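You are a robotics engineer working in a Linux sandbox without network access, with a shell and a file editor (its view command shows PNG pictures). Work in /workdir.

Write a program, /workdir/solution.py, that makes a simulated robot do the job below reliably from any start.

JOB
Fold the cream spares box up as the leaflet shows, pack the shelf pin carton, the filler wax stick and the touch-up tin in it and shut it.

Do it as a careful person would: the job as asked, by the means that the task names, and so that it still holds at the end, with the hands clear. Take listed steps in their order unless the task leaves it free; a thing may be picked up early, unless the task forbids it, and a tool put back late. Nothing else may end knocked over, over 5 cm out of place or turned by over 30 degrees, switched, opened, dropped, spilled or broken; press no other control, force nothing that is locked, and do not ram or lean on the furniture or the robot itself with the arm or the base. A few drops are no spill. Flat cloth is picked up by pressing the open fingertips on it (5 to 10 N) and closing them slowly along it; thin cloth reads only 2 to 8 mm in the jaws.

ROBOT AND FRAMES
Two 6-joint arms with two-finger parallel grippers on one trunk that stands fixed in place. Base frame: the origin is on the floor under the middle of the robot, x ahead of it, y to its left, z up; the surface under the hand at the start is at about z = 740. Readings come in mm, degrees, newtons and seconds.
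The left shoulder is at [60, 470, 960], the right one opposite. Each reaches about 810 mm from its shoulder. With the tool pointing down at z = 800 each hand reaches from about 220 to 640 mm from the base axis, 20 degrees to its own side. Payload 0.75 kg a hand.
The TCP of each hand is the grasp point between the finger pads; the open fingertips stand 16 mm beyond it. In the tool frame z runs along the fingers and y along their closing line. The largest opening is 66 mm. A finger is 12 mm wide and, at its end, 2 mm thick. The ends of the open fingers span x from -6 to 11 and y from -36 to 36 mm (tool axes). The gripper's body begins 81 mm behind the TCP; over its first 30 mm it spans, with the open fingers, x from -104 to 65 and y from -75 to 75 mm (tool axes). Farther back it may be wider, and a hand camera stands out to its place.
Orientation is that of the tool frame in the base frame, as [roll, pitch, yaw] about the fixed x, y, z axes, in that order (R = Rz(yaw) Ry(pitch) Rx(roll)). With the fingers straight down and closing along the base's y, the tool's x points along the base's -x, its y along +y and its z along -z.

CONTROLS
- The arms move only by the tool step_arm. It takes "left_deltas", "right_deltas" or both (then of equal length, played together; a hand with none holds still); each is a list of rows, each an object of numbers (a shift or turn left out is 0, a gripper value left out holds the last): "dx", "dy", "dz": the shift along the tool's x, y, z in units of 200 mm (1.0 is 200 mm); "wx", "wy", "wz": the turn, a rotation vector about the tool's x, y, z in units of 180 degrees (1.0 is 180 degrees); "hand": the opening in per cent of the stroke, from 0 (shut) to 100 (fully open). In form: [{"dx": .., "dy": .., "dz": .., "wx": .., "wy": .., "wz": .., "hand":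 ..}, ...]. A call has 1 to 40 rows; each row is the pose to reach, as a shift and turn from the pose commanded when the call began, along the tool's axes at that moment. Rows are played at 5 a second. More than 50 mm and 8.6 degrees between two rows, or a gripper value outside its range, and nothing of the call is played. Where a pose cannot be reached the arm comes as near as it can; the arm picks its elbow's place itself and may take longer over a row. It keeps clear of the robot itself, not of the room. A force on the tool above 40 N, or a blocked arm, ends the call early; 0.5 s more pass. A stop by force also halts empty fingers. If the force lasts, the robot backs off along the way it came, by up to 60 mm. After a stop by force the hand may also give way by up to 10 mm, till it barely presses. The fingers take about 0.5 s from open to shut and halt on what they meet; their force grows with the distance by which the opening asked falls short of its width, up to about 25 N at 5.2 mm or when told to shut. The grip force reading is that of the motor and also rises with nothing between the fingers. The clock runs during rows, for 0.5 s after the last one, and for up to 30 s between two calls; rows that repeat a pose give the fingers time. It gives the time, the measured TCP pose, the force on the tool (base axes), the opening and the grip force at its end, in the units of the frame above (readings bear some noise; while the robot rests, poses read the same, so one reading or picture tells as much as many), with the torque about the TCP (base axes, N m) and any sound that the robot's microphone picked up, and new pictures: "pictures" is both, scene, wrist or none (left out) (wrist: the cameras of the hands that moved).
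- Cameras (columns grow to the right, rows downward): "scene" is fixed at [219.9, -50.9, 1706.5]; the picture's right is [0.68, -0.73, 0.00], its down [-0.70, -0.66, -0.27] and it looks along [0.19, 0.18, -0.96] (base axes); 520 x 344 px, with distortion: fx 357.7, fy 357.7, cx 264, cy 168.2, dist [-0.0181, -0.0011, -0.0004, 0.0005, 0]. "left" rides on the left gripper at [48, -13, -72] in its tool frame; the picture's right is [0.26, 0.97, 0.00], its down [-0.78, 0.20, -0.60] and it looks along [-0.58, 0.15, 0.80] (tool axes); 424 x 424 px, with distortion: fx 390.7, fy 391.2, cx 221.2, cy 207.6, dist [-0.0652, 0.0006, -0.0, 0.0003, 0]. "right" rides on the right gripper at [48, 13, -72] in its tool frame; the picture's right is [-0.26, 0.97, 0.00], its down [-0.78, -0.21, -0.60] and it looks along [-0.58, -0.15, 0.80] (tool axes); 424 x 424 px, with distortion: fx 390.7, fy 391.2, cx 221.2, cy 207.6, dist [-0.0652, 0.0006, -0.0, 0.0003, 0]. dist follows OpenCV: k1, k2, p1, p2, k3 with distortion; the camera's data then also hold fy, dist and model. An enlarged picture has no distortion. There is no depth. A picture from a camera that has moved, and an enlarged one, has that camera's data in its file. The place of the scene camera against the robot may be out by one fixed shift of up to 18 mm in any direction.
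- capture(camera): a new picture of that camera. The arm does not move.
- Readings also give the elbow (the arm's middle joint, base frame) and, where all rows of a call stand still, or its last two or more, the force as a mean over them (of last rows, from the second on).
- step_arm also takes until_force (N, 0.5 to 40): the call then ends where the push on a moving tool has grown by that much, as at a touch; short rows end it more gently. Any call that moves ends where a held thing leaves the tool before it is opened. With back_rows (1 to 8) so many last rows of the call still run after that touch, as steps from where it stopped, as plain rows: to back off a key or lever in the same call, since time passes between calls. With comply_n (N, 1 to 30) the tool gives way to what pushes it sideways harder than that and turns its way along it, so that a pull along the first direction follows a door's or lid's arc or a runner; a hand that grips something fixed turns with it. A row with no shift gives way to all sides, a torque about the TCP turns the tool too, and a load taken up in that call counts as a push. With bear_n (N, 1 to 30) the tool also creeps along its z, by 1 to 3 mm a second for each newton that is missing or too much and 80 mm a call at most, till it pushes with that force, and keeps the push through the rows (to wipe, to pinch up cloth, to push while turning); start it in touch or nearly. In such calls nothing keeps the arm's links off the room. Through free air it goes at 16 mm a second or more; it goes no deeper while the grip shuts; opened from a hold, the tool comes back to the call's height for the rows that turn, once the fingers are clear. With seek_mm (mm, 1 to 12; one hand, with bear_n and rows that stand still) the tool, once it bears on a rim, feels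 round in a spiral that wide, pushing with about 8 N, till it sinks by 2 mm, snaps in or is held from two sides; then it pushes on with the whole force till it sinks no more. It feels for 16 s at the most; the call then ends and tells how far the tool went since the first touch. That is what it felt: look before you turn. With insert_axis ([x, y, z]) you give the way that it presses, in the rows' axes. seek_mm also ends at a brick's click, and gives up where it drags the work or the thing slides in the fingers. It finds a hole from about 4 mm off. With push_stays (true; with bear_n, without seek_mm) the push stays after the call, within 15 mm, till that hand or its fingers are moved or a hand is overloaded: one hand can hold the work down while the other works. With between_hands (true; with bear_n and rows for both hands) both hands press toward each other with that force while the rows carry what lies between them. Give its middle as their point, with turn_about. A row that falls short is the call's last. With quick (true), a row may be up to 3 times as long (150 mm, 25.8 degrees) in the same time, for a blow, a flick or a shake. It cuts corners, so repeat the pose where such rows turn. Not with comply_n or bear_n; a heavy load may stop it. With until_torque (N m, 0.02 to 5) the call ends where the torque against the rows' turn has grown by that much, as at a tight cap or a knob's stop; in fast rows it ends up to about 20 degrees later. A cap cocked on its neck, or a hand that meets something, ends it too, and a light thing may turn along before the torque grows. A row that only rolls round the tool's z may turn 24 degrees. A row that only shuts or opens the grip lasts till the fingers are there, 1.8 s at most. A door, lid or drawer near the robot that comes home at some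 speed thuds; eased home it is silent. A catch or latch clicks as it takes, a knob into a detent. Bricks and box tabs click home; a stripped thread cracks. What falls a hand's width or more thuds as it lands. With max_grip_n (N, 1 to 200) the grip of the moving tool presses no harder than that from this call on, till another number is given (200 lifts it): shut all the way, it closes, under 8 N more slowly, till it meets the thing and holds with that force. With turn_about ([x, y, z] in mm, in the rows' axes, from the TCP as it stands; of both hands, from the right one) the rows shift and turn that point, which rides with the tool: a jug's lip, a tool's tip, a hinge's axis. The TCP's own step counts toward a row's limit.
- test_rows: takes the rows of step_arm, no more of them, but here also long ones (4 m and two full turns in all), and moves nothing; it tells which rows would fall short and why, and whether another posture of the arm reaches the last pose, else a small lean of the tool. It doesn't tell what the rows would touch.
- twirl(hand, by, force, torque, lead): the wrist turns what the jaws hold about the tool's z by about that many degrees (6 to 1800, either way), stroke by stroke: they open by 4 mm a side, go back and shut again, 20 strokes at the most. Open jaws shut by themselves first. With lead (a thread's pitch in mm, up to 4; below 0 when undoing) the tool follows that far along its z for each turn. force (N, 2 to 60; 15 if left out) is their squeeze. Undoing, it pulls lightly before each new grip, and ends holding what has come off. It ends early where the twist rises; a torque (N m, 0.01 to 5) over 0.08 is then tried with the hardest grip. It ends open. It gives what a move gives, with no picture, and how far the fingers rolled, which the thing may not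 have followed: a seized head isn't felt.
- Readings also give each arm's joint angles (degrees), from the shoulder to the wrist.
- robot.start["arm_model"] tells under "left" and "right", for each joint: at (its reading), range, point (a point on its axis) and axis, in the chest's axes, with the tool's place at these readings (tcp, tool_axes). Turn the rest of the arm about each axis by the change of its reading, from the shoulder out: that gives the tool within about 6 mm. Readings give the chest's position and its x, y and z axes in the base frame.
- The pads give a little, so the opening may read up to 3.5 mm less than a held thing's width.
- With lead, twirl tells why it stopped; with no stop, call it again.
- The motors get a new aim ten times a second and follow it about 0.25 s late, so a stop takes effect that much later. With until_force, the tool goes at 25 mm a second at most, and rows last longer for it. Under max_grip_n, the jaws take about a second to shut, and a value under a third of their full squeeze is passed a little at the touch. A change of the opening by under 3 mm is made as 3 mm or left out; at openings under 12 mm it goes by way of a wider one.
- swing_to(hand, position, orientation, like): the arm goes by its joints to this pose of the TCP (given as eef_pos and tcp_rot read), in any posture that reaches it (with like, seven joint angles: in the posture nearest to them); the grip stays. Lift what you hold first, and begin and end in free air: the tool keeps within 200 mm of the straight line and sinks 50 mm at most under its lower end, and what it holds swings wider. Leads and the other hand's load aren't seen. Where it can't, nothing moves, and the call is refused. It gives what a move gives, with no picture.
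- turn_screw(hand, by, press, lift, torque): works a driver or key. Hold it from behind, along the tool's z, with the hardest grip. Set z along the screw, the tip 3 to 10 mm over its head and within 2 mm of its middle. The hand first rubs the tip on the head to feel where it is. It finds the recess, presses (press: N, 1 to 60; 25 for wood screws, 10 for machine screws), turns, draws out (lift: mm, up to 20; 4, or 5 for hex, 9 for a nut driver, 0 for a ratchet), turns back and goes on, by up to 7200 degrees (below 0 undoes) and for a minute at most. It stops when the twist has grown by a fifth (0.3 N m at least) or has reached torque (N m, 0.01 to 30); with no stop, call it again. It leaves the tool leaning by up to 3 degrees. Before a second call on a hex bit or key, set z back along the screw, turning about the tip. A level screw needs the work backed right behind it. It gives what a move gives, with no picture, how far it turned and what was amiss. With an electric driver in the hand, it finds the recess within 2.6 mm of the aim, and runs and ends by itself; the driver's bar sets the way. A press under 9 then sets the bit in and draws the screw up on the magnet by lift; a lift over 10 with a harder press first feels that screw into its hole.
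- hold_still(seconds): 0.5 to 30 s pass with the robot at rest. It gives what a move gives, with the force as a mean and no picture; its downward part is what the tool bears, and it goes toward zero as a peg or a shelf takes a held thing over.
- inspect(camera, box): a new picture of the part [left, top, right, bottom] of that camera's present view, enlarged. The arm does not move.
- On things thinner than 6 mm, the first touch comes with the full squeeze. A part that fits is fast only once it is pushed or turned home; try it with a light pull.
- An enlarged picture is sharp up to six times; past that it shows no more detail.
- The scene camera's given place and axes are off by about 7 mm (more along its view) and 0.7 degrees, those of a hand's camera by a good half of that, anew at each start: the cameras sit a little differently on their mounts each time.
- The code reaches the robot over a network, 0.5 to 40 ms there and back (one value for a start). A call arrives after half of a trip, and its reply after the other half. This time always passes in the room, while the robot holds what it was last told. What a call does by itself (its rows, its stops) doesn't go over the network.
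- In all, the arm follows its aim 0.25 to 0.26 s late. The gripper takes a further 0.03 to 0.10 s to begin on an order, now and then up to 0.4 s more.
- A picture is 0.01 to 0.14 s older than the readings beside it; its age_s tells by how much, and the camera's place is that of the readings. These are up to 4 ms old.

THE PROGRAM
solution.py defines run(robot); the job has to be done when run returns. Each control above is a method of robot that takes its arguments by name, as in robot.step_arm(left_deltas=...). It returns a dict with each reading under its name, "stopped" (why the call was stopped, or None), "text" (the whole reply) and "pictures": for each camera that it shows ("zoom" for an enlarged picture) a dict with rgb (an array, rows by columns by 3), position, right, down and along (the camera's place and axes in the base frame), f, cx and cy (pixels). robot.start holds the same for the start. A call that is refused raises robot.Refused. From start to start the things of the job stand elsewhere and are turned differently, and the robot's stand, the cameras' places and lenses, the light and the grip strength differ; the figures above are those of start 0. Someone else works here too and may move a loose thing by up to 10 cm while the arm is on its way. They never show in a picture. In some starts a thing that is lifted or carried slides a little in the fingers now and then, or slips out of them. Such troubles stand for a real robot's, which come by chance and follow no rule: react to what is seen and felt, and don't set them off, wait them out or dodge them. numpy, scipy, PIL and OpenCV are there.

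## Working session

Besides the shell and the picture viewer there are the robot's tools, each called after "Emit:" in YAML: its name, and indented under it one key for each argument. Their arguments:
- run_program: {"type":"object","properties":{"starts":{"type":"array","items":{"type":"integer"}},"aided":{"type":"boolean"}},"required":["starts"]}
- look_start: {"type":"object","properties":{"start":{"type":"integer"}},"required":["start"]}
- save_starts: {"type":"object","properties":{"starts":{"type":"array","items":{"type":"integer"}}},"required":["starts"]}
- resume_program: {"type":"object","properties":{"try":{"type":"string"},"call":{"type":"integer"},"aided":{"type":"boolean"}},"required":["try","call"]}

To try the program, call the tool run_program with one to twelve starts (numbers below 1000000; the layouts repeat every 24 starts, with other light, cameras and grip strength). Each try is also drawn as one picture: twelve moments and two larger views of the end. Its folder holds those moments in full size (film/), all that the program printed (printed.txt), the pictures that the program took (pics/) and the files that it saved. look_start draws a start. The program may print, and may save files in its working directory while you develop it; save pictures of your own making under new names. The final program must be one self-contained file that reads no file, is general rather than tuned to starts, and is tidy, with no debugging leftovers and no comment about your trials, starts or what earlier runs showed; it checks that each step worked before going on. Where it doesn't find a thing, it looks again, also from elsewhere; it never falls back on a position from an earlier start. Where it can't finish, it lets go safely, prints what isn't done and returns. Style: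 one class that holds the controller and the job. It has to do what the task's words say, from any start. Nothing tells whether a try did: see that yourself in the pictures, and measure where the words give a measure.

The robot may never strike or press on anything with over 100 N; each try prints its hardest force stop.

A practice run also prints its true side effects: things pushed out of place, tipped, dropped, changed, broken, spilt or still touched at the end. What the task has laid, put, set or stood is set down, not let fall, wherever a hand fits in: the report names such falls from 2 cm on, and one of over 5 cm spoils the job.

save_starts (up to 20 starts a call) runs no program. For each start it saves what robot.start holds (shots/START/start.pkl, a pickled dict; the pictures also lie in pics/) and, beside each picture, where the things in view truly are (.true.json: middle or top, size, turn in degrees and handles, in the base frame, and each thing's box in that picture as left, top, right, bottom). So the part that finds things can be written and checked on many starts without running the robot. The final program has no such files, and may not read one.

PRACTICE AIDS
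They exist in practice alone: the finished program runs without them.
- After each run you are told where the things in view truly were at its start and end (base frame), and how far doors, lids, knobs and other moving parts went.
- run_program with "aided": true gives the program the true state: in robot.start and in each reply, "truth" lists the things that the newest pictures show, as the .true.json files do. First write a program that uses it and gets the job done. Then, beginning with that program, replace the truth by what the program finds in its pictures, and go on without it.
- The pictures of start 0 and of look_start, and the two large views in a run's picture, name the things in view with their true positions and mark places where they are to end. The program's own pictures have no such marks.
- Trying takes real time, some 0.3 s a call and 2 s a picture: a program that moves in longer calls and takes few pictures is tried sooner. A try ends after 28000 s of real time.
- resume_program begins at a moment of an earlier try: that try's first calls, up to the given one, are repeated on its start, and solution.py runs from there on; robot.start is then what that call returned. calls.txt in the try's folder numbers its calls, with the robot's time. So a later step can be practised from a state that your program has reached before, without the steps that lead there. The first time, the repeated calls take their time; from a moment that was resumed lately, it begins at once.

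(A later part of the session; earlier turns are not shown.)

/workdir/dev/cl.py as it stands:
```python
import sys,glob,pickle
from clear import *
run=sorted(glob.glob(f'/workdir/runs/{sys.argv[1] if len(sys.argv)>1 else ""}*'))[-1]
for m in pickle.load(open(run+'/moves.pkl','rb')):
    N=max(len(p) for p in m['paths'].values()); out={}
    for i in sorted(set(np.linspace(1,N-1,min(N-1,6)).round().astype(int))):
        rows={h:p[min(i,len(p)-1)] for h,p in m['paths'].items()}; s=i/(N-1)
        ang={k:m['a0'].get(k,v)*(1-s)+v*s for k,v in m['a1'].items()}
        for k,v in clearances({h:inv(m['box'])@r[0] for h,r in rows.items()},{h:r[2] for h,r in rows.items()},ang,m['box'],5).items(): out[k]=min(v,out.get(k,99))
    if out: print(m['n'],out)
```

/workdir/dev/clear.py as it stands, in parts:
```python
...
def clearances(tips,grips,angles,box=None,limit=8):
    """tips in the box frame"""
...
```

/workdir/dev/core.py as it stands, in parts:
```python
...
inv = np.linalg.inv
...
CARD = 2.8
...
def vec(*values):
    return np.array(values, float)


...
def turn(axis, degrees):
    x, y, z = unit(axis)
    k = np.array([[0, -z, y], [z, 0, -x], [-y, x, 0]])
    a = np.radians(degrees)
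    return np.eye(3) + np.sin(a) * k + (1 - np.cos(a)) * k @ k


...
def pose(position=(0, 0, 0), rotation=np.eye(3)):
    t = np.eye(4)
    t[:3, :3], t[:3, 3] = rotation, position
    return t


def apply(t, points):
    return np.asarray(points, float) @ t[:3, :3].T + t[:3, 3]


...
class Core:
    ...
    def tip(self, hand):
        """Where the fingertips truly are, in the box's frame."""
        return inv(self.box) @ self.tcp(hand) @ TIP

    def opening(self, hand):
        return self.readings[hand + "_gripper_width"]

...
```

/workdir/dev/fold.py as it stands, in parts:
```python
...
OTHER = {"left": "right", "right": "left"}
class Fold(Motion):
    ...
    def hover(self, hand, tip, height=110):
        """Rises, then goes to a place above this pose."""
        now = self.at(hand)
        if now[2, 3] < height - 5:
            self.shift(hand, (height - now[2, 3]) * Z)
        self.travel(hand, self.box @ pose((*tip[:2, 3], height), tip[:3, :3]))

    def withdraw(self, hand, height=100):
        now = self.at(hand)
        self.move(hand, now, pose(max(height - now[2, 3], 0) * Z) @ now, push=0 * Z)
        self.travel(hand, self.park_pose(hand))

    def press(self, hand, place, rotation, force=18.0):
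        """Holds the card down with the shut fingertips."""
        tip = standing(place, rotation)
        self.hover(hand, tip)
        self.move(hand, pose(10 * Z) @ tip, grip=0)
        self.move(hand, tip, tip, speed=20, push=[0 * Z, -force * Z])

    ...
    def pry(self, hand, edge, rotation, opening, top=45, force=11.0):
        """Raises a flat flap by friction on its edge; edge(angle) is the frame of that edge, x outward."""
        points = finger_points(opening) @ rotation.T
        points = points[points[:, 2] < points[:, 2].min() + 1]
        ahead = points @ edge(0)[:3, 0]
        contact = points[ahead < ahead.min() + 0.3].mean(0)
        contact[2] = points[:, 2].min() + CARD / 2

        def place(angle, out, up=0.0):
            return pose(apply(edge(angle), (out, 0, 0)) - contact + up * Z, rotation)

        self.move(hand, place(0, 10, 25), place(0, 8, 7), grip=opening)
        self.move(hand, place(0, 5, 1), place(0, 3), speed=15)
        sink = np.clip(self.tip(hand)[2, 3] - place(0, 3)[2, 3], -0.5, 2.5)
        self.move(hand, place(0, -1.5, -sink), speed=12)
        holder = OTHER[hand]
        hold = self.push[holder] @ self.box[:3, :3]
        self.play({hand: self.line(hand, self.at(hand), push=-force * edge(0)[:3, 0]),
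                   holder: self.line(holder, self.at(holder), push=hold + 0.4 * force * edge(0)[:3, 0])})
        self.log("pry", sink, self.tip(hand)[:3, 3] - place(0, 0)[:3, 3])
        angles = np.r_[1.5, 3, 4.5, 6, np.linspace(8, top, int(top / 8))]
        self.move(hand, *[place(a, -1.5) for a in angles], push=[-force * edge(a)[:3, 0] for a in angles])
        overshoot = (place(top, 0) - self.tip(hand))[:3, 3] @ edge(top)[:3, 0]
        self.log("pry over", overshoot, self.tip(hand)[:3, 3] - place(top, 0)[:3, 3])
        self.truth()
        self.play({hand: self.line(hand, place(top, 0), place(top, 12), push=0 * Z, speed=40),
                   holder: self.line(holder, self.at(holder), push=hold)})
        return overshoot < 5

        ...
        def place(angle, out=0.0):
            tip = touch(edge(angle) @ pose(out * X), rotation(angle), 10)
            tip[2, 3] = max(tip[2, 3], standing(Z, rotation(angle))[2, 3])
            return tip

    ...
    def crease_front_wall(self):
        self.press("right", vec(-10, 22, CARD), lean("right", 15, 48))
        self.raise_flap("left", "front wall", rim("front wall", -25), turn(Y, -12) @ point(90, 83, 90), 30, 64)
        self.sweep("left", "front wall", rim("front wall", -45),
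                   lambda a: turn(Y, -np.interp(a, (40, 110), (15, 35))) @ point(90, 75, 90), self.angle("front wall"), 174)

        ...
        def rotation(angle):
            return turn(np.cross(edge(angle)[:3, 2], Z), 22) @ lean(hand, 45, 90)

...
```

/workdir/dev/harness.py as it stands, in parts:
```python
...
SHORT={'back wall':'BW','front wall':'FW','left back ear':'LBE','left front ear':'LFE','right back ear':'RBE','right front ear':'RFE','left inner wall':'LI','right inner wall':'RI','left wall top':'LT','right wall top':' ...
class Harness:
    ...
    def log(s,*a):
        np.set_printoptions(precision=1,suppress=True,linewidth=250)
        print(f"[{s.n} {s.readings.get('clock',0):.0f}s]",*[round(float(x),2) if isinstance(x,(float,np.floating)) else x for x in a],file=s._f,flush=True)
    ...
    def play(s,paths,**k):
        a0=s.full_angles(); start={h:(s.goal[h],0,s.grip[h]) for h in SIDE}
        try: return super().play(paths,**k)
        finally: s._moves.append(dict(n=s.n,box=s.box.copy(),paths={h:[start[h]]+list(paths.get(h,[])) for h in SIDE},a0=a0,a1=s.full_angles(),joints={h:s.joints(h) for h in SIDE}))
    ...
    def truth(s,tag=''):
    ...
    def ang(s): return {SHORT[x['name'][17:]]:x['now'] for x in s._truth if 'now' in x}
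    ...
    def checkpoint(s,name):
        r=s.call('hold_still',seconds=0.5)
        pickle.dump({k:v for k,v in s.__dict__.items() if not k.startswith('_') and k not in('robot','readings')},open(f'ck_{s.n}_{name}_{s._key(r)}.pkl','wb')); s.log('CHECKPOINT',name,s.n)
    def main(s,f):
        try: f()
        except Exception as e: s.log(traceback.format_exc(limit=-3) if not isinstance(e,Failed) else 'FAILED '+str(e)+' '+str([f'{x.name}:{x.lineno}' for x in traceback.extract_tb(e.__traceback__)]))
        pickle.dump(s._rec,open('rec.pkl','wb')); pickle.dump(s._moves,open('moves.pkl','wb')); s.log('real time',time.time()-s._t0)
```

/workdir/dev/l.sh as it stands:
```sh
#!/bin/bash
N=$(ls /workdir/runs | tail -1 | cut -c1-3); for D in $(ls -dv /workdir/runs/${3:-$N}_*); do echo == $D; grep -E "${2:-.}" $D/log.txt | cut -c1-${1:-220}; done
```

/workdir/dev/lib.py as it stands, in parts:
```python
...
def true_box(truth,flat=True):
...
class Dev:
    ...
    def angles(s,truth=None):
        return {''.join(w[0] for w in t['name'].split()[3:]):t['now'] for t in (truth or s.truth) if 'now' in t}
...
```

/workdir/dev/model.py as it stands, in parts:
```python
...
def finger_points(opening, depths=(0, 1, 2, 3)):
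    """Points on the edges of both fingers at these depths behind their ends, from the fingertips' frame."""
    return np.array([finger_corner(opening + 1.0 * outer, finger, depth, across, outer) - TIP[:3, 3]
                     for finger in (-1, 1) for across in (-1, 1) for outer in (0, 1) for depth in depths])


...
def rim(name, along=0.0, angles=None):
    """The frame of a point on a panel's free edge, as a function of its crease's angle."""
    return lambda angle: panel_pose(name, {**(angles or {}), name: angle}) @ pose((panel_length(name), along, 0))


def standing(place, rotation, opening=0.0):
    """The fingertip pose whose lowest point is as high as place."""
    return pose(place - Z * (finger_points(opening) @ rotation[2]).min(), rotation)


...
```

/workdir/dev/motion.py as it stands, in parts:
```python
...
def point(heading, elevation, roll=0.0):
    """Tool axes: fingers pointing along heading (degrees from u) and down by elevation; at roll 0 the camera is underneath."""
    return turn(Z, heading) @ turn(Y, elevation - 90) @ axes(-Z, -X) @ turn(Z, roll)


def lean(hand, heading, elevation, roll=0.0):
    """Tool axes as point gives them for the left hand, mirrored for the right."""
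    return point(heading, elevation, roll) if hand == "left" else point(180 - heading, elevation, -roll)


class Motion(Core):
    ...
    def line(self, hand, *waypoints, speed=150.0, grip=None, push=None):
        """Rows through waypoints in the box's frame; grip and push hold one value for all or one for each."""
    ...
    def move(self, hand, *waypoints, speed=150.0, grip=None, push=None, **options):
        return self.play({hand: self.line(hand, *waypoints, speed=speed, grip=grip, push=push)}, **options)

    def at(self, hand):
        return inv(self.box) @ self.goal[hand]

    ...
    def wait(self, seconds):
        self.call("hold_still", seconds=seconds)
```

```bash
cd /workdir && python3 - <<'E'
s=open('/workdir/dev/fold.py').read()
s=s.replace("turn(Y, -12) @ point(90, 83, 90), 30, 64","point(90, 83, 90), 30, 56")
s=s.replace('''        self.move(hand, *[place(a, -1.5) for a in angles], push=[-force * edge(a)[:3, 0] for a in angles])
''','''        for part in (angles[:6], angles[6:8], angles[8:]):
            self.move(hand, *[place(a, -1.5) for a in part], push=[-force * edge(a)[:3, 0] for a in part])
            self.truth(part[-1])
''')
open('/workdir/dev/fold.py','w').write(s)
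E
```

```text
(no output)
```

Emit:
resume_program:
  try: "029_start18"
  call: 93
  aided: true

```text
start 18: the program ran to its end; ended at 205 s after 31 calls; force stops 0; side effects: sp box is still touched; picture: runs/031_start18/film.png
truly, at the start (base frame, mm): cream spares box middle [371.0, -6.0, 741.0], turned -90.0 degrees; shelf pin carton middle [312.0, 276.0, 749.0], turned -107.0 degrees; cream spares box inside top [375.0, -6.0, 743.0], turned -90.0 degrees; filler wax stick middle [486.0, 245.0, 748.0], turned 90.0 degrees; touch-up tin middle [296.0, -285.0, 750.0], turned 113.0 degrees; cream spares box left front ear middle [288.0, 108.0, 741.0], turned to -0.0 degrees (shut 90.0, open 0.0); cream spares box left wall top middle [371.0, 152.0, 741.0], turned to 0.0 degrees (shut 90.0, open 0.0); cream spares box left outer wall middle [371.0, 118.0, 741.0], turned to -0.0 degrees (shut 90.0, open 0.0); cream spares box left inner wall middle [371.0, 185.0, 741.0], turned to 0.0 degrees (shut 90.0, open 0.0); cream spares box left back ear middle [454.0, 107.0, 741.0], turned to 0.0 degrees (shut 90.0, open 0.0); cream spares box front wall middle [286.0, -6.0, 741.0], turned to 0.0 degrees (shut 90.0, open 0.0); cream spares box right front ear middle [287.0, -119.0, 741.0], turned to -0.0 degrees (shut 90.0, open 0.0); cream spares box right outer wall middle [370.0, -130.0, 741.0], turned to -0.0 degrees (shut 90.0, open 0.0); cream spares box back wall middle [455.0, -6.0, 741.0], turned to -0.0 degrees (shut 90.0, open 0.0); cream spares box right wall top middle [370.0, -164.0, 741.0], turned to 0.0 degrees (shut 90.0, open 0.0); cream spares box left lid wing middle [539.0, 98.0, 741.0], turned to 0.0 degrees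 (shut 90.0, open 0.0)
truly, at the end (base frame, mm): cream spares box middle [384.0, 6.0, 741.0], turned -90.0 degrees; shelf pin carton middle [312.0, 276.0, 749.0], turned -107.0 degrees; cream spares box inside top [388.0, 6.0, 743.0], turned -90.0 degrees; filler wax stick middle [486.0, 245.0, 748.0], turned 90.0 degrees; cream spares box back wall middle [463.0, 6.0, 759.0], turned to 34.7 degrees (shut 90.0, open 0.0); cream spares box front wall middle [300.0, 5.0, 742.0], turned to 0.1 degrees (shut 90.0, open 0.0); cream spares box left back ear middle [448.0, 99.0, 777.0], turned to 83.2 degrees (shut 90.0, open 0.0); cream spares box left outer wall middle [383.0, 130.0, 742.0], turned to 0.0 degrees (shut 90.0, open 0.0); cream spares box right outer wall middle [385.0, -118.0, 742.0], turned to 0.1 degrees (shut 90.0, open 0.0); cream spares box lid middle [531.0, 6.0, 806.0], turned to -0.2 degrees (shut 90.0, open 0.0); cream spares box right front ear middle [301.0, -108.0, 742.0], turned to 0.0 degrees (shut 90.0, open 0.0); cream spares box left wall top middle [383.0, 163.0, 742.0], turned to 0.0 degrees (shut 90.0, open 0.0); cream spares box right wall top middle [385.0, -152.0, 742.0], turned to 0.0 degrees (shut 90.0, open 0.0); cream spares box left lid wing middle [531.0, 111.0, 806.0], turned to 0.0 degrees (shut 90.0, open 0.0); cream spares box right lid wing middle [532.0, -98.0, 806.0], turned to 0.0 degrees (shut 90.0, open 0.0); cream spares box left inner wall middle [383.0, 197.0, 742.0], turned to -0.0 degrees (shut 90.0, open 0.0)
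truly, parts that move: cream spares box left front ear turns from 90 (shut) to 0 (open) degrees: -0 at the start, -0 to 0.1 on the way, 0.1 at the end; cream spares box left wall top turns from 90 (shut) to 0 (open) degrees: 0 at the start, 0 to 0 on the way, 0 at the end; cream spares box left outer wall turns from 90 (shut) to 0 (open) degrees: -0 at the start, -0 to -0 on the way, 0 at the end; cream spares box left inner wall turns from 90 (shut) to 0 (open) degrees: 0 at the start, 0 to 0 on the way, -0 at the end; cream spares box left back ear turns from 90 (shut) to 0 (open) degrees: 0 at the start, 0 to 83.2 on the way, 83.2 at the end; cream spares box front wall turns from 90 (shut) to 0 (open) degrees: 0 at the start, 0 to 11.6 on the way, 0.1 at the end; cream spares box right front ear turns from 90 (shut) to 0 (open) degrees: -0 at the start, -0 to -0 on the way, 0 at the end; cream spares box right outer wall turns from 90 (shut) to 0 (open) degrees: -0 at the start, -0 to 0.1 on the way, 0.1 at the end
```

```bash
cd /workdir && dev/l.sh; cd dev && python3 cl.py
```

```text
== /workdir/runs/031_start18
[93 155s] resumed /workdir/runs/029_start18/ck_93_back_155.4_397.pkl 155.4_397
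[100 172s] TRUTH locate BW=35 LBE=83 RBE=90 | box err [-1.   0.8] -0.23 tilt 0 z 741.0
[104 177s] pry 0.13 [ 0.8  1.4 -0.2]
[105 179s] TRUTH 16.0 BW=35 FW=11 LBE=83 RBE=90 | box err [ 0. -0.] -0.0 tilt 0 z 741.0
[106 180s] TRUTH 32.0 BW=35 LBE=83 RBE=90 | box err [0.  0.2] -0.23 tilt 0 z 741.0
[107 181s] TRUTH 56.0 BW=35 LBE=83 RBE=90 | box err [0.  0.2] -0.23 tilt 0 z 741.0
[107 181s] pry over 15.15 [-12.7  10.9 -10.9]
[107 181s] TRUTH  BW=35 LBE=83 RBE=90 | box err [0.  0.2] -0.23 tilt 0 z 741.0
[108 183s] TRUTH locate BW=35 LBE=83 RBE=90 | box err [0.  0.2] -0.23 tilt 0 z 741.0
[112 188s] pry -0.32 [ 1.   1.5 -0.4]
[113 190s] TRUTH 16.0 BW=35 FW=11 LBE=83 RBE=90 | box err [-0.4  0. ] -0.14 tilt 0 z 741.0
[114 191s] TRUTH 32.0 BW=35 LBE=83 RBE=90 | box err [-0.6  0.8] -0.37 tilt 0 z 741.0
[115 192s] TRUTH 56.0 BW=35 LBE=83 RBE=90 | box err [-0.6  0.8] -0.37 tilt 0 z 741.0
[115 192s] pry over 16.94 [-13.9  10.2 -13.5]
[115 192s] TRUTH  BW=35 LBE=83 RBE=90 | box err [-0.6  0.8] -0.37 tilt 0 z 741.0
[116 194s] TRUTH locate BW=35 LBE=83 RBE=90 | box err [-0.6  0.8] -0.37 tilt 0 z 741.0
[120 199s] pry -0.36 [1.3 1.5 0.1]
[121 201s] TRUTH 16.0 BW=35 FW=12 LBE=83 RBE=90 | box err [0. 0.] -0.0 tilt 0 z 741.0
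[122 202s] TRUTH 32.0 BW=35 LBE=83 RBE=90 | box err [0. 0.] -0.0 tilt 0 z 741.0
[123 203s] TRUTH 56.0 BW=35 LBE=83 RBE=90 | box err [0. 0.] -0.0 tilt 0 z 741.0
[123 203s] pry over 16.91 [-14.  11. -13.]
[123 203s] TRUTH  BW=35 LBE=83 RBE=90 | box err [0. 0.] -0.0 tilt 0 z 741.0
[124 205s] FAILED the front wall would not lift ['main:58', 'go:9', 'crease_front_wall:163', 'raise_flap:118']
[124 205s] real time 78.51
101 {'r.cam-right back ear': 5}
102 {'r.cam-right back ear': 5}
103 {'r.cam-right back ear': 5}
104 {'r.cam-right back ear': 5}
105 {'r.cam-right back ear': 5}
106 {'r.cam-right back ear': 5}
109 {'r.cam-right back ear': 5}
110 {'r.cam-right back ear': 5}
111 {'r.cam-right back ear': 5}
112 {'r.cam-right back ear': 5}
113 {'r.cam-right back ear': 5}
```

```bash
cd /workdir && cp solution.py dev/exp_main.py && cat > solution.py <<'E'
import sys,os; sys.path.insert(0,'/workdir/dev')
from harness import *
from fold import *
class J(Harness,Fold):
    def locate(s): s.truth('locate'); s.box=s.true_box.copy()
    def angle(s,name): return s.ang().get(SHORT[name])
    def pry(self, hand, edge, rotation, opening, force, angles):
        points = finger_points(opening) @ rotation.T
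        points = points[points[:, 2] < points[:, 2].min() + 1]
        ahead = points @ edge(0)[:3, 0]
        contact = points[ahead < ahead.min() + 0.3].mean(0)
        contact[2] = points[:, 2].min() + CARD / 2
        def place(angle, out, up=0.0):
            return pose(apply(edge(angle), (out, 0, 0)) - contact + up * Z, rotation)
        self.move(hand, place(0, 10, 15), place(0, 8, 7), grip=opening)
        self.move(hand, place(0, 5, 1), place(0, 3), speed=15)
        self.move(hand, place(0, -1.5), speed=12)
        holder = OTHER[hand]
        hold = self.push[holder] @ self.box[:3, :3]
        def show(a):
            fw=self.angle('front wall'); p=self.tip(hand)[:3,3]+contact-1.4*Z
            self.log('R',a,fw,apply(inv(edge(fw)),p),'F',edge(fw)[:3,:3].T@self.box[:3,:3].T@self.readings[hand+'_force'],self.opening(hand),self.angle('back wall'),self.tip(holder)[:3,3]); return fw
        show(-1)
        self.play({hand: self.line(hand, self.at(hand), push=-force * edge(0)[:3, 0]),
                   holder: self.line(holder, self.at(holder), push=hold + 0.4 * force * edge(0)[:3, 0])})
        show(0)
        for a in angles:
            self.move(hand, place(a, -1.5), push=-force * edge(a)[:3, 0])
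            if show(a)<1 and a>12: break
        self.play({hand: self.line(hand, place(a, 0), place(a, 12), push=0 * Z, speed=40),
                   holder: self.line(holder, self.at(holder), push=hold)})
    def go(s):
        s.withdraw('left')
        s.press("right", vec(-15, 15, CARD), lean("right", 20, 50),18)
        edge = rim("front wall", -25)
        s.hover('left', pose(edge(0)[:3, 3], point(90,83,90)), 80); s.checkpoint('pre')
        for el,f in ((83,11),(76,11),(90,11)):
            s.locate(); s.pry('left',edge,point(90,el,90),30,f,np.arange(2,40,2.5))
def run(robot):
    j=J(robot); j.main(j.go)
E
```

```text
(no output)
```

Emit:
resume_program:
  try: "029_start18"
  call: 93
  aided: true

```text
start 18: the program ran to its end; ended at 179 s after 13 calls; force stops 0; side effects: sp box is still touched; sp box front is still touched; picture: runs/032_start18/film.png
truly, at the start (base frame, mm): cream spares box middle [371.0, -6.0, 741.0], turned -90.0 degrees; shelf pin carton middle [312.0, 276.0, 749.0], turned -107.0 degrees; cream spares box inside top [375.0, -6.0, 743.0], turned -90.0 degrees; filler wax stick middle [486.0, 245.0, 748.0], turned 90.0 degrees; touch-up tin middle [296.0, -285.0, 750.0], turned 113.0 degrees; cream spares box left front ear middle [288.0, 108.0, 741.0], turned to -0.0 degrees (shut 90.0, open 0.0); cream spares box left wall top middle [371.0, 152.0, 741.0], turned to 0.0 degrees (shut 90.0, open 0.0); cream spares box left outer wall middle [371.0, 118.0, 741.0], turned to -0.0 degrees (shut 90.0, open 0.0); cream spares box left inner wall middle [371.0, 185.0, 741.0], turned to 0.0 degrees (shut 90.0, open 0.0); cream spares box left back ear middle [454.0, 107.0, 741.0], turned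 to 0.0 degrees (shut 90.0, open 0.0); cream spares box front wall middle [286.0, -6.0, 741.0], turned to 0.0 degrees (shut 90.0, open 0.0); cream spares box right front ear middle [287.0, -119.0, 741.0], turned to -0.0 degrees (shut 90.0, open 0.0); cream spares box right outer wall middle [370.0, -130.0, 741.0], turned to -0.0 degrees (shut 90.0, open 0.0); cream spares box back wall middle [455.0, -6.0, 741.0], turned to -0.0 degrees (shut 90.0, open 0.0); cream spares box right wall top middle [370.0, -164.0, 741.0], turned to 0.0 degrees (shut 90.0, open 0.0); cream spares box left lid wing middle [539.0, 98.0, 741.0], turned to 0.0 degrees (shut 90.0, open 0.0)
truly, at the end (base frame, mm): cream spares box middle [382.0, 5.0, 741.0], turned -89.0 degrees; shelf pin carton middle [312.0, 276.0, 749.0], turned -107.0 degrees; cream spares box inside top [386.0, 5.0, 743.0], turned -89.0 degrees; filler wax stick middle [486.0, 245.0, 748.0], turned 90.0 degrees; touch-up tin middle [296.0, -285.0, 750.0], turned 113.0 degrees; cream spares box front wall middle [298.0, 3.0, 741.0], turned to -0.0 degrees (shut 90.0, open 0.0); cream spares box back wall middle [461.0, 6.0, 759.0], turned to 35.2 degrees (shut 90.0, open 0.0); cream spares box left front ear middle [297.0, 117.0, 742.0], turned to 0.1 degrees (shut 90.0, open 0.0); cream spares box left back ear middle [445.0, 98.0, 778.0], turned to 83.1 degrees (shut 90.0, open 0.0); cream spares box right back ear middle [448.0, -84.0, 778.0], turned to 90.2 degrees (shut 90.0, open 0.0); cream spares box left outer wall middle [380.0, 129.0, 742.0], turned to 0.0 degrees (shut 90.0, open 0.0); cream spares box right outer wall middle [385.0, -119.0, 742.0], turned to 0.0 degrees (shut 90.0, open 0.0); cream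 spares box right front ear middle [301.0, -111.0, 742.0], turned to 0.0 degrees (shut 90.0, open 0.0); cream spares box lid middle [529.0, 7.0, 807.0], turned to -0.2 degrees (shut 90.0, open 0.0); cream spares box left wall top middle [380.0, 162.0, 742.0], turned to 0.0 degrees (shut 90.0, open 0.0); cream spares box right wall top middle [385.0, -153.0, 742.0], turned to 0.0 degrees (shut 90.0, open 0.0)
truly, parts that move: cream spares box left front ear turns from 90 (shut) to 0 (open) degrees: -0 at the start, -0 to 0.1 on the way, 0.1 at the end; cream spares box left wall top turns from 90 (shut) to 0 (open) degrees: 0 at the start, 0 to 0 on the way, 0 at the end; cream spares box left outer wall turns from 90 (shut) to 0 (open) degrees: -0 at the start, -0 to -0 on the way, 0 at the end; cream spares box left inner wall turns from 90 (shut) to 0 (open) degrees: 0 at the start, 0 to 0 on the way, -0 at the end; cream spares box left back ear turns from 90 (shut) to 0 (open) degrees: 0 at the start, 0 to 83.1 on the way, 83.1 at the end; cream spares box front wall turns from 90 (shut) to 0 (open) degrees: 0 at the start, 0 to 0 on the way, -0 at the end; cream spares box right front ear turns from 90 (shut) to 0 (open) degrees: -0 at the start, -0 to -0 on the way, 0 at the end; cream spares box right outer wall turns from 90 (shut) to 0 (open) degrees: -0 at the start, -0 to -0 on the way, 0 at the end
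```

```bash
cd /workdir && dev/l.sh
```

```text
== /workdir/runs/032_start18
[93 155s] resumed /workdir/runs/029_start18/ck_93_back_155.4_397.pkl 155.4_397
[101 173s] CHECKPOINT pre 101
[101 173s] TRUTH locate BW=35 LBE=83 RBE=90 | box err [-0.8  0.2] -0.23 tilt 0 z 741.0
[104 177s] R -1 0.0 [-0.4 -0.5 -1.3] F [ 4.5 -7.1  1.9] 30.0 35.2 [-15.8  16.6   6.4]
[105 179s] R 0 -0.0 [-1.6  1.  -1.2] F [10.3 -2.4  3.9] 31.6 35.2 [-15.7  16.7   6.3]
[106 179s]   text: ['left hand out of reach, approached as far as the arm can: row 1 (row 1: the arm would meet the other arm; short by 10.0 mm and 1.0 degrees)']
[106 179s] FAILED stopped ['main:58', 'go:38', 'pry:28', 'move:57', 'play:35', 'play:40']
[106 179s] real time 30.05
```

```bash
cd /workdir && sed -i 's/vec(-15, 15, CARD), lean("right", 20, 50)/vec(-10, 22, CARD), lean("right", 10, 47)/' solution.py
```

```text
(no output)
```

Emit:
resume_program:
  try: "029_start18"
  call: 93
  aided: true

```text
start 18: the program ran to its end; ended at 214 s after 48 calls; force stops 0; side effects: sp box is still touched; picture: runs/033_start18/film.png
truly, at the start (base frame, mm): cream spares box middle [371.0, -6.0, 741.0], turned -90.0 degrees; shelf pin carton middle [312.0, 276.0, 749.0], turned -107.0 degrees; cream spares box inside top [375.0, -6.0, 743.0], turned -90.0 degrees; filler wax stick middle [486.0, 245.0, 748.0], turned 90.0 degrees; touch-up tin middle [296.0, -285.0, 750.0], turned 113.0 degrees; cream spares box left front ear middle [288.0, 108.0, 741.0], turned to -0.0 degrees (shut 90.0, open 0.0); cream spares box left wall top middle [371.0, 152.0, 741.0], turned to 0.0 degrees (shut 90.0, open 0.0); cream spares box left outer wall middle [371.0, 118.0, 741.0], turned to -0.0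 degrees (shut 90.0, open 0.0); cream spares box left inner wall middle [371.0, 185.0, 741.0], turned to 0.0 degrees (shut 90.0, open 0.0); cream spares box left back ear middle [454.0, 107.0, 741.0], turned to 0.0 degrees (shut 90.0, open 0.0); cream spares box front wall middle [286.0, -6.0, 741.0], turned to 0.0 degrees (shut 90.0, open 0.0); cream spares box right front ear middle [287.0, -119.0, 741.0], turned to -0.0 degrees (shut 90.0, open 0.0); cream spares box right outer wall middle [370.0, -130.0, 741.0], turned to -0.0 degrees (shut 90.0, open 0.0); cream spares box back wall middle [455.0, -6.0, 741.0], turned to -0.0 degrees (shut 90.0, open 0.0); cream spares box right wall top middle [370.0, -164.0, 741.0], turned to 0.0 degrees (shut 90.0, open 0.0); cream spares box left lid wing middle [539.0, 98.0, 741.0], turned to 0.0 degrees (shut 90.0, open 0.0)
truly, at the end (base frame, mm): cream spares box middle [383.0, 5.0, 741.0], turned -89.0 degrees; shelf pin carton middle [312.0, 276.0, 749.0], turned -107.0 degrees; cream spares box inside top [387.0, 5.0, 743.0], turned -89.0 degrees; filler wax stick middle [486.0, 245.0, 748.0], turned 90.0 degrees; cream spares box back wall middle [462.0, 6.0, 759.0], turned to 34.9 degrees (shut 90.0, open 0.0); cream spares box front wall middle [299.0, 4.0, 742.0], turned to 0.0 degrees (shut 90.0, open 0.0); cream spares box left back ear middle [446.0, 98.0, 778.0], turned to 83.1 degrees (shut 90.0, open 0.0); cream spares box left front ear middle [298.0, 117.0, 742.0], turned to 0.1 degrees (shut 90.0, open 0.0); cream spares box left outer wall middle [381.0, 129.0, 742.0], turned to 0.0 degrees (shut 90.0, open 0.0); cream spares box right outer wall middle [385.0, -119.0, 742.0], turned to 0.0 degrees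 (shut 90.0, open 0.0); cream spares box lid middle [530.0, 7.0, 806.0], turned to -0.2 degrees (shut 90.0, open 0.0); cream spares box right front ear middle [302.0, -110.0, 742.0], turned to 0.0 degrees (shut 90.0, open 0.0); cream spares box left wall top middle [381.0, 163.0, 742.0], turned to 0.0 degrees (shut 90.0, open 0.0); cream spares box right wall top middle [385.0, -153.0, 742.0], turned to 0.0 degrees (shut 90.0, open 0.0); cream spares box left lid wing middle [529.0, 111.0, 807.0], turned to 0.0 degrees (shut 90.0, open 0.0); cream spares box right lid wing middle [532.0, -98.0, 807.0], turned to 0.0 degrees (shut 90.0, open 0.0)
truly, parts that move: cream spares box left front ear turns from 90 (shut) to 0 (open) degrees: -0 at the start, -0 to 0.1 on the way, 0.1 at the end; cream spares box left wall top turns from 90 (shut) to 0 (open) degrees: 0 at the start, 0 to 0 on the way, 0 at the end; cream spares box left outer wall turns from 90 (shut) to 0 (open) degrees: -0 at the start, -0 to -0 on the way, 0 at the end; cream spares box left inner wall turns from 90 (shut) to 0 (open) degrees: 0 at the start, 0 to 0 on the way, -0 at the end; cream spares box left back ear turns from 90 (shut) to 0 (open) degrees: 0 at the start, 0 to 83.1 on the way, 83.1 at the end; cream spares box front wall turns from 90 (shut) to 0 (open) degrees: 0 at the start, 0 to 13.8 on the way, 0 at the end; cream spares box right front ear turns from 90 (shut) to 0 (open) degrees: -0 at the start, -0 to -0 on the way, 0 at the end; cream spares box right outer wall turns from 90 (shut) to 0 (open) degrees: -0 at the start, -0 to -0 on the way, 0 at the end
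```

```bash
cd /workdir && dev/l.sh
```

```text
== /workdir/runs/033_start18
[93 155s] resumed /workdir/runs/029_start18/ck_93_back_155.4_397.pkl 155.4_397
[101 174s] CHECKPOINT pre 101
[101 174s] TRUTH locate BW=35 LBE=83 RBE=90 | box err [-0.8  0.2] -0.23 tilt 0 z 741.0
[104 177s] R -1 0.0 [ 0.3 -0.4 -1.7] F [ 2.7 -6.2  1.8] 30.0 35.2 [-10.9  24.8   6.6]
[105 179s] R 0 0.3 [-1.5  1.3 -1.6] F [11.3 -2.7  1.7] 31.6 35.2 [-10.8  24.7   6.5]
[106 180s] R 2.0 0.3 [-1.5  1.4 -1.7] F [ 9.9  2.1 -2.7] 31.6 35.2 [-10.8  24.7   6.5]
[107 180s] R 4.5 3.7 [-1.6  1.4 -1.8] F [ 9.4  2.9 -6.4] 31.6 35.2 [-10.8  24.7   6.5]
[108 181s] R 7.0 5.5 [-1.3  1.4 -1.6] F [ 8.   3.1 -6. ] 31.6 35.2 [-10.8  24.7   6.5]
[109 182s] R 9.5 7.1 [-1.4  1.5 -1.7] F [ 8.   3.1 -6.3] 31.2 35.2 [-10.8  24.7   6.5]
[110 182s] R 12.0 8.8 [-1.8  1.4 -1.6] F [ 6.3  6.  -7.8] 31.2 35.2 [-10.8  24.7   6.5]
[111 183s] R 14.5 10.9 [-1.5  1.4 -1.6] F [ 5.6  6.7 -6.9] 31.6 35.2 [-10.8  24.7   6.5]
[112 184s] R 17.0 12.2 [-1.4  0.9 -1.2] F [ 7.1  3.  -7.5] 31.2 35.2 [-10.8  24.7   6.5]
[113 185s] R 19.5 12.8 [-1.1  0.8 -0.7] F [ 8.1  2.9 -7.9] 31.2 35.2 [-10.8  24.7   6.5]
[114 186s] R 22.0 0.0 [-37.2 -14.4  20.4] F [-1.8  2.3 -3.5] 30.0 35.1 [-10.8  24.6   6.6]
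[115 188s] TRUTH locate BW=35 LBE=83 RBE=90 | box err [ 0.2 -0. ] -0.13 tilt 0 z 741.0
[118 191s] R -1 0.0 [-0.3 -0.4 -1.6] F [ 2.4 -7.2  1.6] 30.0 35.1 [-11.1  24.8   6.5]
[119 192s] R 0 0.0 [-1.8  0.5 -1.4] F [12.9 -7.7  3. ] 31.6 35.1 [-11.2  24.8   6.5]
[120 193s] R 2.0 0.0 [-1.8  0.5 -1.5] F [ 8.4  5.9 -2.7] 31.6 35.1 [-11.2  24.8   6.5]
[121 194s] R 4.5 2.3 [-1.9  0.4 -1.6] F [ 7.   4.9 -6.7] 31.6 35.0 [-11.2  24.9   6.6]
[122 195s] R 7.0 4.3 [-2.1  0.3 -1.6] F [ 7.8  6.6 -6.3] 31.6 35.0 [-11.1  25.    6.6]
[123 196s] R 9.5 6.8 [-2.   0.4 -1.4] F [ 8.4  2.7 -6.7] 31.6 35.0 [-11.2  25.    6.6]
[124 196s] R 12.0 8.3 [-2.2  0.4 -1.4] F [ 8.7  1.9 -6.7] 31.2 35.0 [-11.2  25.1   6.6]
[125 197s] R 14.5 9.7 [-2.1  0.5 -1.2] F [ 7.9  2.6 -6.8] 31.2 35.0 [-11.2  25.1   6.6]
[126 198s] R 17.0 12.4 [-1.8  0.3 -1.3] F [ 6.5  4.5 -8. ] 31.2 35.0 [-11.2  25.1   6.6]
[127 199s] R 19.5 13.8 [-2.1  0.2 -1.2] F [ 6.2  5.1 -8.7] 31.2 35.0 [-11.2  25.1   6.6]
[128 199s] R 22.0 0.1 [-35.  -15.7  18.9] F [-0.2 -1.7 -4.3] 30.0 35.0 [-11.2  25.    6.6]
[129 201s] TRUTH locate BW=35 LBE=83 RBE=90 | box err [-0.2  0.8] -0.1 tilt 0 z 741.0
[132 205s] R -1 0.1 [5.9 3.3 1.1] F [ 6.  -8.2  6.1] 30.0 35.0 [-11.2  24.2   6.7]
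[133 206s] R 0 0.1 [-0.7  2.  -0.7] F [12.4 -4.6  2.3] 28.5 35.0 [-11.2  24.3   6.5]
[134 207s] R 2.0 0.1 [-0.6  2.  -0.8] F [ 9.1  2.9 -2. ] 28.5 35.0 [-11.1  24.4   6.5]
[135 208s] R 4.5 2.7 [-0.5  2.  -0.7] F [ 9.1  1.6 -5. ] 28.5 35.0 [-11.2  24.4   6.5]
[136 209s] R 7.0 5.0 [-0.9  2.1 -0.8] F [ 7.6  5.4 -5.9] 28.5 35.0 [-11.2  24.4   6.5]
[137 210s] R 9.5 7.2 [-0.8  1.9 -0.9] F [ 7.6  4.8 -6.2] 28.9 35.0 [-11.2  24.4   6.5]
[138 210s] R 12.0 8.7 [-0.9  2.1 -1. ] F [ 7.6  5.5 -7.3] 28.9 35.0 [-11.2  24.4   6.5]
[139 211s] R 14.5 10.0 [-0.7  1.8 -0.6] F [ 6.2  3.9 -7. ] 28.9 35.0 [-11.2  24.4   6.5]
[140 212s] R 17.0 0.0 [-37.  -12.9  15.9] F [ 0.3  0.  -4.2] 30.0 34.9 [-11.2  24.4   6.6]
[141 214s] real time 89.19
```

```bash
cd /workdir && python3 - <<'E'
s=open('/workdir/solution.py').read()
old=s[s.index("        for a in angles:"):s.index("def run(")]
new='''        for a in angles:
            if a<0: self.wait(-a); show(a); continue
            self.move(hand, place(a, -1.5), push=-force * edge(a)[:3, 0],speed=12)
            if show(a)<1 and a>12: break
        self.play({hand: self.line(hand, place(a, 0), place(a, 12), push=0 * Z, speed=40),
                   holder: self.line(holder, self.at(holder), push=hold)})
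        show(-2)
    def go(s):
        edge = rim("front wall", -25)
        s.locate(); s.pry('left',edge,point(90,78,90),30,11,[6,14,-12,10,7,5])
        s.locate(); s.pry('left',edge,point(90,72,90),30,11,[6,14,18,-12,14,10,7])
        s.locate(); s.pry('left',edge,point(90,72,90),30,11,[6,14,18,22,26,30,40,50])
'''
s=s.replace(old,new)
open('/workdir/solution.py','w').write(s)
E
```

```text
(no output)
```

Emit:
resume_program:
  try: "033_start18"
  call: 101
  aided: true

```text
start 18: the program ran to its end; ended at 240 s after 36 calls; force stops 0; side effects: sp box is still touched; picture: runs/034_start18/film.png
truly, at the start (base frame, mm): cream spares box middle [371.0, -6.0, 741.0], turned -90.0 degrees; shelf pin carton middle [312.0, 276.0, 749.0], turned -107.0 degrees; cream spares box inside top [375.0, -6.0, 743.0], turned -90.0 degrees; filler wax stick middle [486.0, 245.0, 748.0], turned 90.0 degrees; touch-up tin middle [296.0, -285.0, 750.0], turned 113.0 degrees; cream spares box left front ear middle [288.0, 108.0, 741.0], turned to -0.0 degrees (shut 90.0, open 0.0); cream spares box left wall top middle [371.0, 152.0, 741.0], turned to 0.0 degrees (shut 90.0, open 0.0); cream spares box left outer wall middle [371.0, 118.0, 741.0], turned to -0.0 degrees (shut 90.0, open 0.0); cream spares box left inner wall middle [371.0, 185.0, 741.0], turned to 0.0 degrees (shut 90.0, open 0.0); cream spares box left back ear middle [454.0, 107.0, 741.0], turned to 0.0 degrees (shut 90.0, open 0.0); cream spares box front wall middle [286.0, -6.0, 741.0], turned to 0.0 degrees (shut 90.0, open 0.0); cream spares box right front ear middle [287.0, -119.0, 741.0], turned to -0.0 degrees (shut 90.0, open 0.0); cream spares box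 right outer wall middle [370.0, -130.0, 741.0], turned to -0.0 degrees (shut 90.0, open 0.0); cream spares box back wall middle [455.0, -6.0, 741.0], turned to -0.0 degrees (shut 90.0, open 0.0); cream spares box right wall top middle [370.0, -164.0, 741.0], turned to 0.0 degrees (shut 90.0, open 0.0); cream spares box left lid wing middle [539.0, 98.0, 741.0], turned to 0.0 degrees (shut 90.0, open 0.0)
truly, at the end (base frame, mm): cream spares box middle [385.0, 5.0, 741.0], turned -90.0 degrees; shelf pin carton middle [312.0, 276.0, 749.0], turned -107.0 degrees; cream spares box inside top [389.0, 5.0, 743.0], turned -90.0 degrees; filler wax stick middle [486.0, 245.0, 748.0], turned 90.0 degrees; cream spares box back wall middle [464.0, 5.0, 759.0], turned to 34.5 degrees (shut 90.0, open 0.0); cream spares box front wall middle [301.0, 5.0, 749.0], turned to 13.6 degrees (shut 90.0, open 0.0); cream spares box left back ear middle [449.0, 98.0, 777.0], turned to 83.1 degrees (shut 90.0, open 0.0); cream spares box left front ear middle [302.0, 118.0, 748.0], turned to 0.1 degrees (shut 90.0, open 0.0); cream spares box left outer wall middle [384.0, 129.0, 742.0], turned to 0.1 degrees (shut 90.0, open 0.0); cream spares box right outer wall middle [385.0, -119.0, 742.0], turned to 0.1 degrees (shut 90.0, open 0.0); cream spares box lid middle [532.0, 5.0, 806.0], turned to -0.2 degrees (shut 90.0, open 0.0); cream spares box right front ear middle [303.0, -109.0, 748.0], turned to 0.0 degrees (shut 90.0, open 0.0); cream spares box left wall top middle [384.0, 163.0, 742.0], turned to 0.0 degrees (shut 90.0, open 0.0); cream spares box right wall top middle [385.0, -153.0, 742.0], turned to 0.0 degrees (shut 90.0, open 0.0); cream spares box left lid wing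 middle [532.0, 110.0, 806.0], turned to 0.0 degrees (shut 90.0, open 0.0); cream spares box right lid wing middle [533.0, -99.0, 806.0], turned to 0.0 degrees (shut 90.0, open 0.0)
truly, parts that move: cream spares box left front ear turns from 90 (shut) to 0 (open) degrees: -0 at the start, -0 to 0.1 on the way, 0.1 at the end; cream spares box left wall top turns from 90 (shut) to 0 (open) degrees: 0 at the start, 0 to 0 on the way, 0 at the end; cream spares box left outer wall turns from 90 (shut) to 0 (open) degrees: -0 at the start, -0 to 0.1 on the way, 0.1 at the end; cream spares box left inner wall turns from 90 (shut) to 0 (open) degrees: 0 at the start, 0 to 0 on the way, -0 at the end; cream spares box left back ear turns from 90 (shut) to 0 (open) degrees: 0 at the start, 0 to 83.1 on the way, 83.1 at the end; cream spares box front wall turns from 90 (shut) to 0 (open) degrees: 0 at the start, 0 to 35.9 on the way, 13.6 at the end; cream spares box right front ear turns from 90 (shut) to 0 (open) degrees: -0 at the start, -0 to -0 on the way, 0 at the end; cream spares box right outer wall turns from 90 (shut) to 0 (open) degrees: -0 at the start, -0 to 0.1 on the way, 0.1 at the end
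```

```bash
cd /workdir && dev/l.sh
```

```text
== /workdir/runs/034_start18
[101 174s] resumed /workdir/runs/033_start18/ck_101_pre_173.6_274.pkl 173.6_274
[101 174s] TRUTH locate BW=35 LBE=83 RBE=90 | box err [-0.8  0.2] -0.23 tilt 0 z 741.0
[104 177s] R -1 0.0 [-0.  -0.7 -1.5] F [ 3.1 -7.4  2.7] 30.0 35.2 [-10.8  24.8   6.6]
[105 179s] R 0 0.1 [-1.8  0.5 -1. ] F [10.8 -2.4  2.7] 31.6 35.2 [-10.7  24.9   6.5]
[106 180s] R 6 3.5 [-3.   0.8 -1. ] F [ 7.   5.3 -6. ] 31.6 34.6 [-10.5  25.2   6.6]
[107 181s] R 14 10.9 [-2.6  0.5 -0.9] F [ 6.8  3.6 -8.1] 31.2 34.6 [-10.5  25.3   6.6]
[108 194s] R -12 10.9 [-2.7  0.3 -0.8] F [ 6.8  3.3 -7.6] 31.2 34.6 [-10.5  25.3   6.6]
[109 195s] R 10 8.3 [-3.3  0.3 -0.5] F [ 9.7 -0.   0.6] 31.6 34.6 [-10.4  25.4   6.5]
[110 196s] R 7 4.9 [-3.3  0.2 -0.7] F [10.4  0.7  1.9] 31.6 34.6 [-10.4  25.3   6.6]
[111 197s] R 5 3.3 [-2.9  0.2 -0.6] F [10.3 -0.9  0.6] 31.2 34.6 [-10.5  25.3   6.6]
[112 199s] R -2 1.2 [10.7  1.3  4. ] F [-3.3  7.2 -3.6] 30.0 34.6 [-10.6  25.4   6.7]
[112 199s] TRUTH locate BW=35 FW=1 LBE=83 RBE=90 | box err [0.2 1.8] -0.36 tilt 0 z 741.0
[115 202s] R -1 1.2 [ 1.9  0.7 -2.8] F [ 4.  -6.3  2.5] 30.0 34.6 [-11.   23.4   6.9]
[116 203s] R 0 1.1 [-1.3  1.  -2.5] F [12.1 -6.3  3.4] 31.2 34.6 [-10.9  23.4   6.7]
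[117 204s] R 6 5.5 [-1.6  0.9 -2.5] F [ 9.1  2.9 -6.5] 31.6 34.6 [-10.9  23.4   6.7]
[118 206s] R 14 12.0 [-1.5  1.  -2.6] F [ 7.1  2.4 -8.3] 31.2 34.6 [-10.9  23.4   6.7]
[119 207s] R 18 14.3 [-1.6  0.8 -2.3] F [ 5.5  4.  -8.5] 31.2 34.6 [-11.   23.4   6.7]
[120 219s] R -12 14.4 [-1.7  0.4 -2.3] F [ 6.2  4.8 -8.6] 31.2 34.6 [-11.   23.4   6.7]
[121 220s] R 14 12.6 [-2.  -0.  -1.8] F [8.6 2.5 0. ] 31.2 34.6 [-10.9  23.5   6.7]
[122 221s] R 10 9.2 [-1.9  0.1 -2.3] F [ 8.6  2.3 -0.6] 31.2 34.6 [-10.9  23.5   6.7]
[123 222s] R 7 6.7 [-1.9 -0.3 -2.6] F [ 9.8 -1.2  1.1] 31.2 34.6 [-10.9  23.6   6.8]
[124 224s] R -2 0.9 [ 5.3 -1.   6.9] F [-5.9  8.1 -4. ] 30.0 34.6 [-11.   23.6   6.8]
[124 224s] TRUTH locate BW=35 FW=1 LBE=83 RBE=90 | box err [0.  0.2] -0.23 tilt 0 z 741.0
[127 227s] R -1 0.9 [ 3.  -0.2 -2.5] F [ 3.2 -4.6  3.3] 30.0 34.5 [-11.1  23.4   6.8]
[128 229s] R 0 0.8 [-1.3  0.  -2.2] F [11.7 -2.7  7.6] 31.2 34.5 [-11.   23.4   6.8]
[129 230s] R 6 4.4 [-1.5  0.1 -2.4] F [ 7.9  4.4 -7.3] 31.6 34.5 [-11.1  23.5   6.8]
[130 232s] R 14 10.5 [-1.8 -0.4 -2.1] F [ 8.   3.7 -7.9] 31.2 34.5 [-11.1  23.5   6.8]
[131 232s] R 18 12.5 [-1.7 -0.3 -1.9] F [ 7.5  1.6 -8.1] 31.2 34.5 [-11.1  23.6   6.9]
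[132 233s] R 22 16.0 [-1.9 -0.6 -1.9] F [ 5.7  4.1 -8.8] 31.2 34.5 [-11.2  24.1   6.8]
[133 234s] R 26 19.4 [-1.9 -0.4 -1.9] F [ 5.3  3.2 -9.2] 31.2 34.5 [-11.2  24.1   6.8]
[134 235s] R 30 22.4 [-2.1 -0.6 -1.7] F [ 4.4  2.4 -8.6] 31.2 34.5 [-11.2  24.1   6.8]
[135 237s] R 40 29.2 [-2.  -0.5 -1.8] F [ 5.2  1.5 -9. ] 31.2 34.5 [-11.2  24.1   6.8]
[136 238s] R 50 35.9 [-2.2 -0.6 -1.6] F [ 4.3  1.9 -7. ] 31.2 34.5 [-11.2  24.1   6.8]
[137 240s] R -2 13.6 [-2.8  0.6 41.9] F [-4.2  7.7 -2.2] 30.0 34.5 [-11.3  24.1   6.8]
[137 240s] real time 117.76
```

```bash
cd /workdir
cat > dev/opt.py <<'E'
from clear import *
from motion import point,lean
import itertools
BOX=pose((390,0,740),turn(Z,-90))
def worst(cases,box=BOX):
    out={}
    for tips,grips,ang in cases:
        for k,v in clearances(tips,grips,ang,box,40).items(): out[k]=min(v,out.get(k,99))
    return sorted(out.items(),key=lambda x:x[1])[:3] or [('none',40)]
def search(f,*ranges,n=5,box=BOX):
    R=[(worst(f(*p),box),p) for p in itertools.product(*ranges)]
    R.sort(key=lambda r:-r[0][0][1])
    for w,p in R[:n]: print(p,w)
E
cd dev && cat > /tmp/o.py <<'E'
from opt import *
A={'back wall':35,'left back ear':100,'right back ear':90}
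def f(h,e,r):
    H=standing(vec(-10,0,CARD),lean('right',h,e,r)); out=[]
    for a in (0,65):
        L=pose(rim('front wall',-25)(a)[:3,3]+vec(15,35,0),point(90,72,90))
        out.append(({'left':L,'right':pose((0,-12,0))@H},{'left':10,'right':0},{**A,'front wall':a}))
    out.append(({'right':H},{'right':0},{**A,'front wall':65}))
    return out
search(f,(0,15,30),(45,52,60),(-45,-30,-15,0,15,30,45))
E
PYTHONPATH=. python3 /tmp/o.py
```

```text
Traceback (most recent call last):
  File "/tmp/o.py", line 1, in <module>
    from opt import *
  File "/workdir/dev/opt.py", line 1, in <module>
    from clear import *
  File "/workdir/dev/clear.py", line 2, in <module>
    from model import *
  File "/workdir/dev/model.py", line 1, in <module>
    from core import *
  File "/workdir/dev/core.py", line 1, in <module>
    import cv2
ModuleNotFoundError: No module named 'cv2'
```

```bash
cd /workdir/dev && cp /tmp/o.py o.py && python3 o.py
```

```text
(0, 60, -30) [('l.rail-r.rail', 2), ('l.finger-r.rail', 2), ('l.d405-r.rail', 5)]
(0, 60, 0) [('l.rail-r.d405', 2), ('l.d405-r.rail', 2), ('r.cam-right back ear', 4)]
(0, 60, 45) [('l.rail-r.d405', 2), ('l.d405-r.d405', 2), ('l.wrist-r.d405', 2)]
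(15, 60, -30) [('l.rail-r.rail', 2), ('l.d405-r.wrist', 2), ('l.finger-r.rail', 2)]
(15, 60, 15) [('l.rail-r.d405', 2), ('l.d405-r.wrist', 2), ('l.finger-r.d405', 2)]
```

```bash
cd /workdir/dev && sed -i 's/point(90,72,90)/point(90,72,-90)/' o.py && python3 o.py
```

```text
(0, 52, -15) [('l.rail-r.d405', 3), ('l.cam-r.rail', 3), ('r.rail-right back ear', 7)]
(0, 52, 0) [('r.cam-right back ear', 3), ('l.cam-r.rail', 3), ('l.rail-r.d405', 4)]
(0, 60, -30) [('l.finger-r.rail', 2), ('l.rail-r.rail', 3), ('l.cam-r.rail', 3)]
(0, 60, -15) [('l.cam-r.rail', 2), ('l.rail-r.d405', 3), ('l.finger-r.rail', 3)]
(0, 60, 15) [('l.rail-r.d405', 2), ('l.cam-r.d405', 2), ('l.cam-r.wrist', 2)]
```

```bash
cd /workdir/dev && cat > o.py <<'E'
from opt import *
A={'back wall':35,'left back ear':100,'right back ear':90}
def f(u,h,e,r):
    H=standing(vec(u,2,CARD),lean('right',h,e,r)); out=[]
    for a in (5,55):
        L=pose(rim('front wall',u-20)(a)[:3,3]+vec(13,33 if a<10 else 26,0),point(90,70,-90))
        out.append(({'left':L,'right':pose((0,-10,0))@H},{'left':10,'right':0},{**A,'front wall':a}))
    out.append(({'right':H},{'right':0},{**A,'front wall':55}))
    return out
search(f,(-45,-10),(-30,-15,0),(44,52),(-30,-15,0,15,30))
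E
python3 o.py
```

```text
(-45, -30, 52, -15) [('l.rail-r.d405', 16), ('r.cam-right back ear', 18), ('r.rail-lid', 19)]
(-45, -15, 52, -30) [('r.cam-right back ear', 14), ('l.cam-r.rail', 15), ('r.finger-base', 20)]
(-45, -30, 52, -30) [('r.rail-lid', 13), ('r.cam-right back ear', 16), ('r.finger-base', 20)]
(-45, -15, 52, -15) [('r.cam-right back ear', 11), ('l.cam-r.rail', 17), ('l.rail-r.d405', 20)]
(-45, 0, 44, -15) [('l.cam-r.rail', 9), ('r.cam-right back ear', 16), ('r.cam-base', 17)]
```

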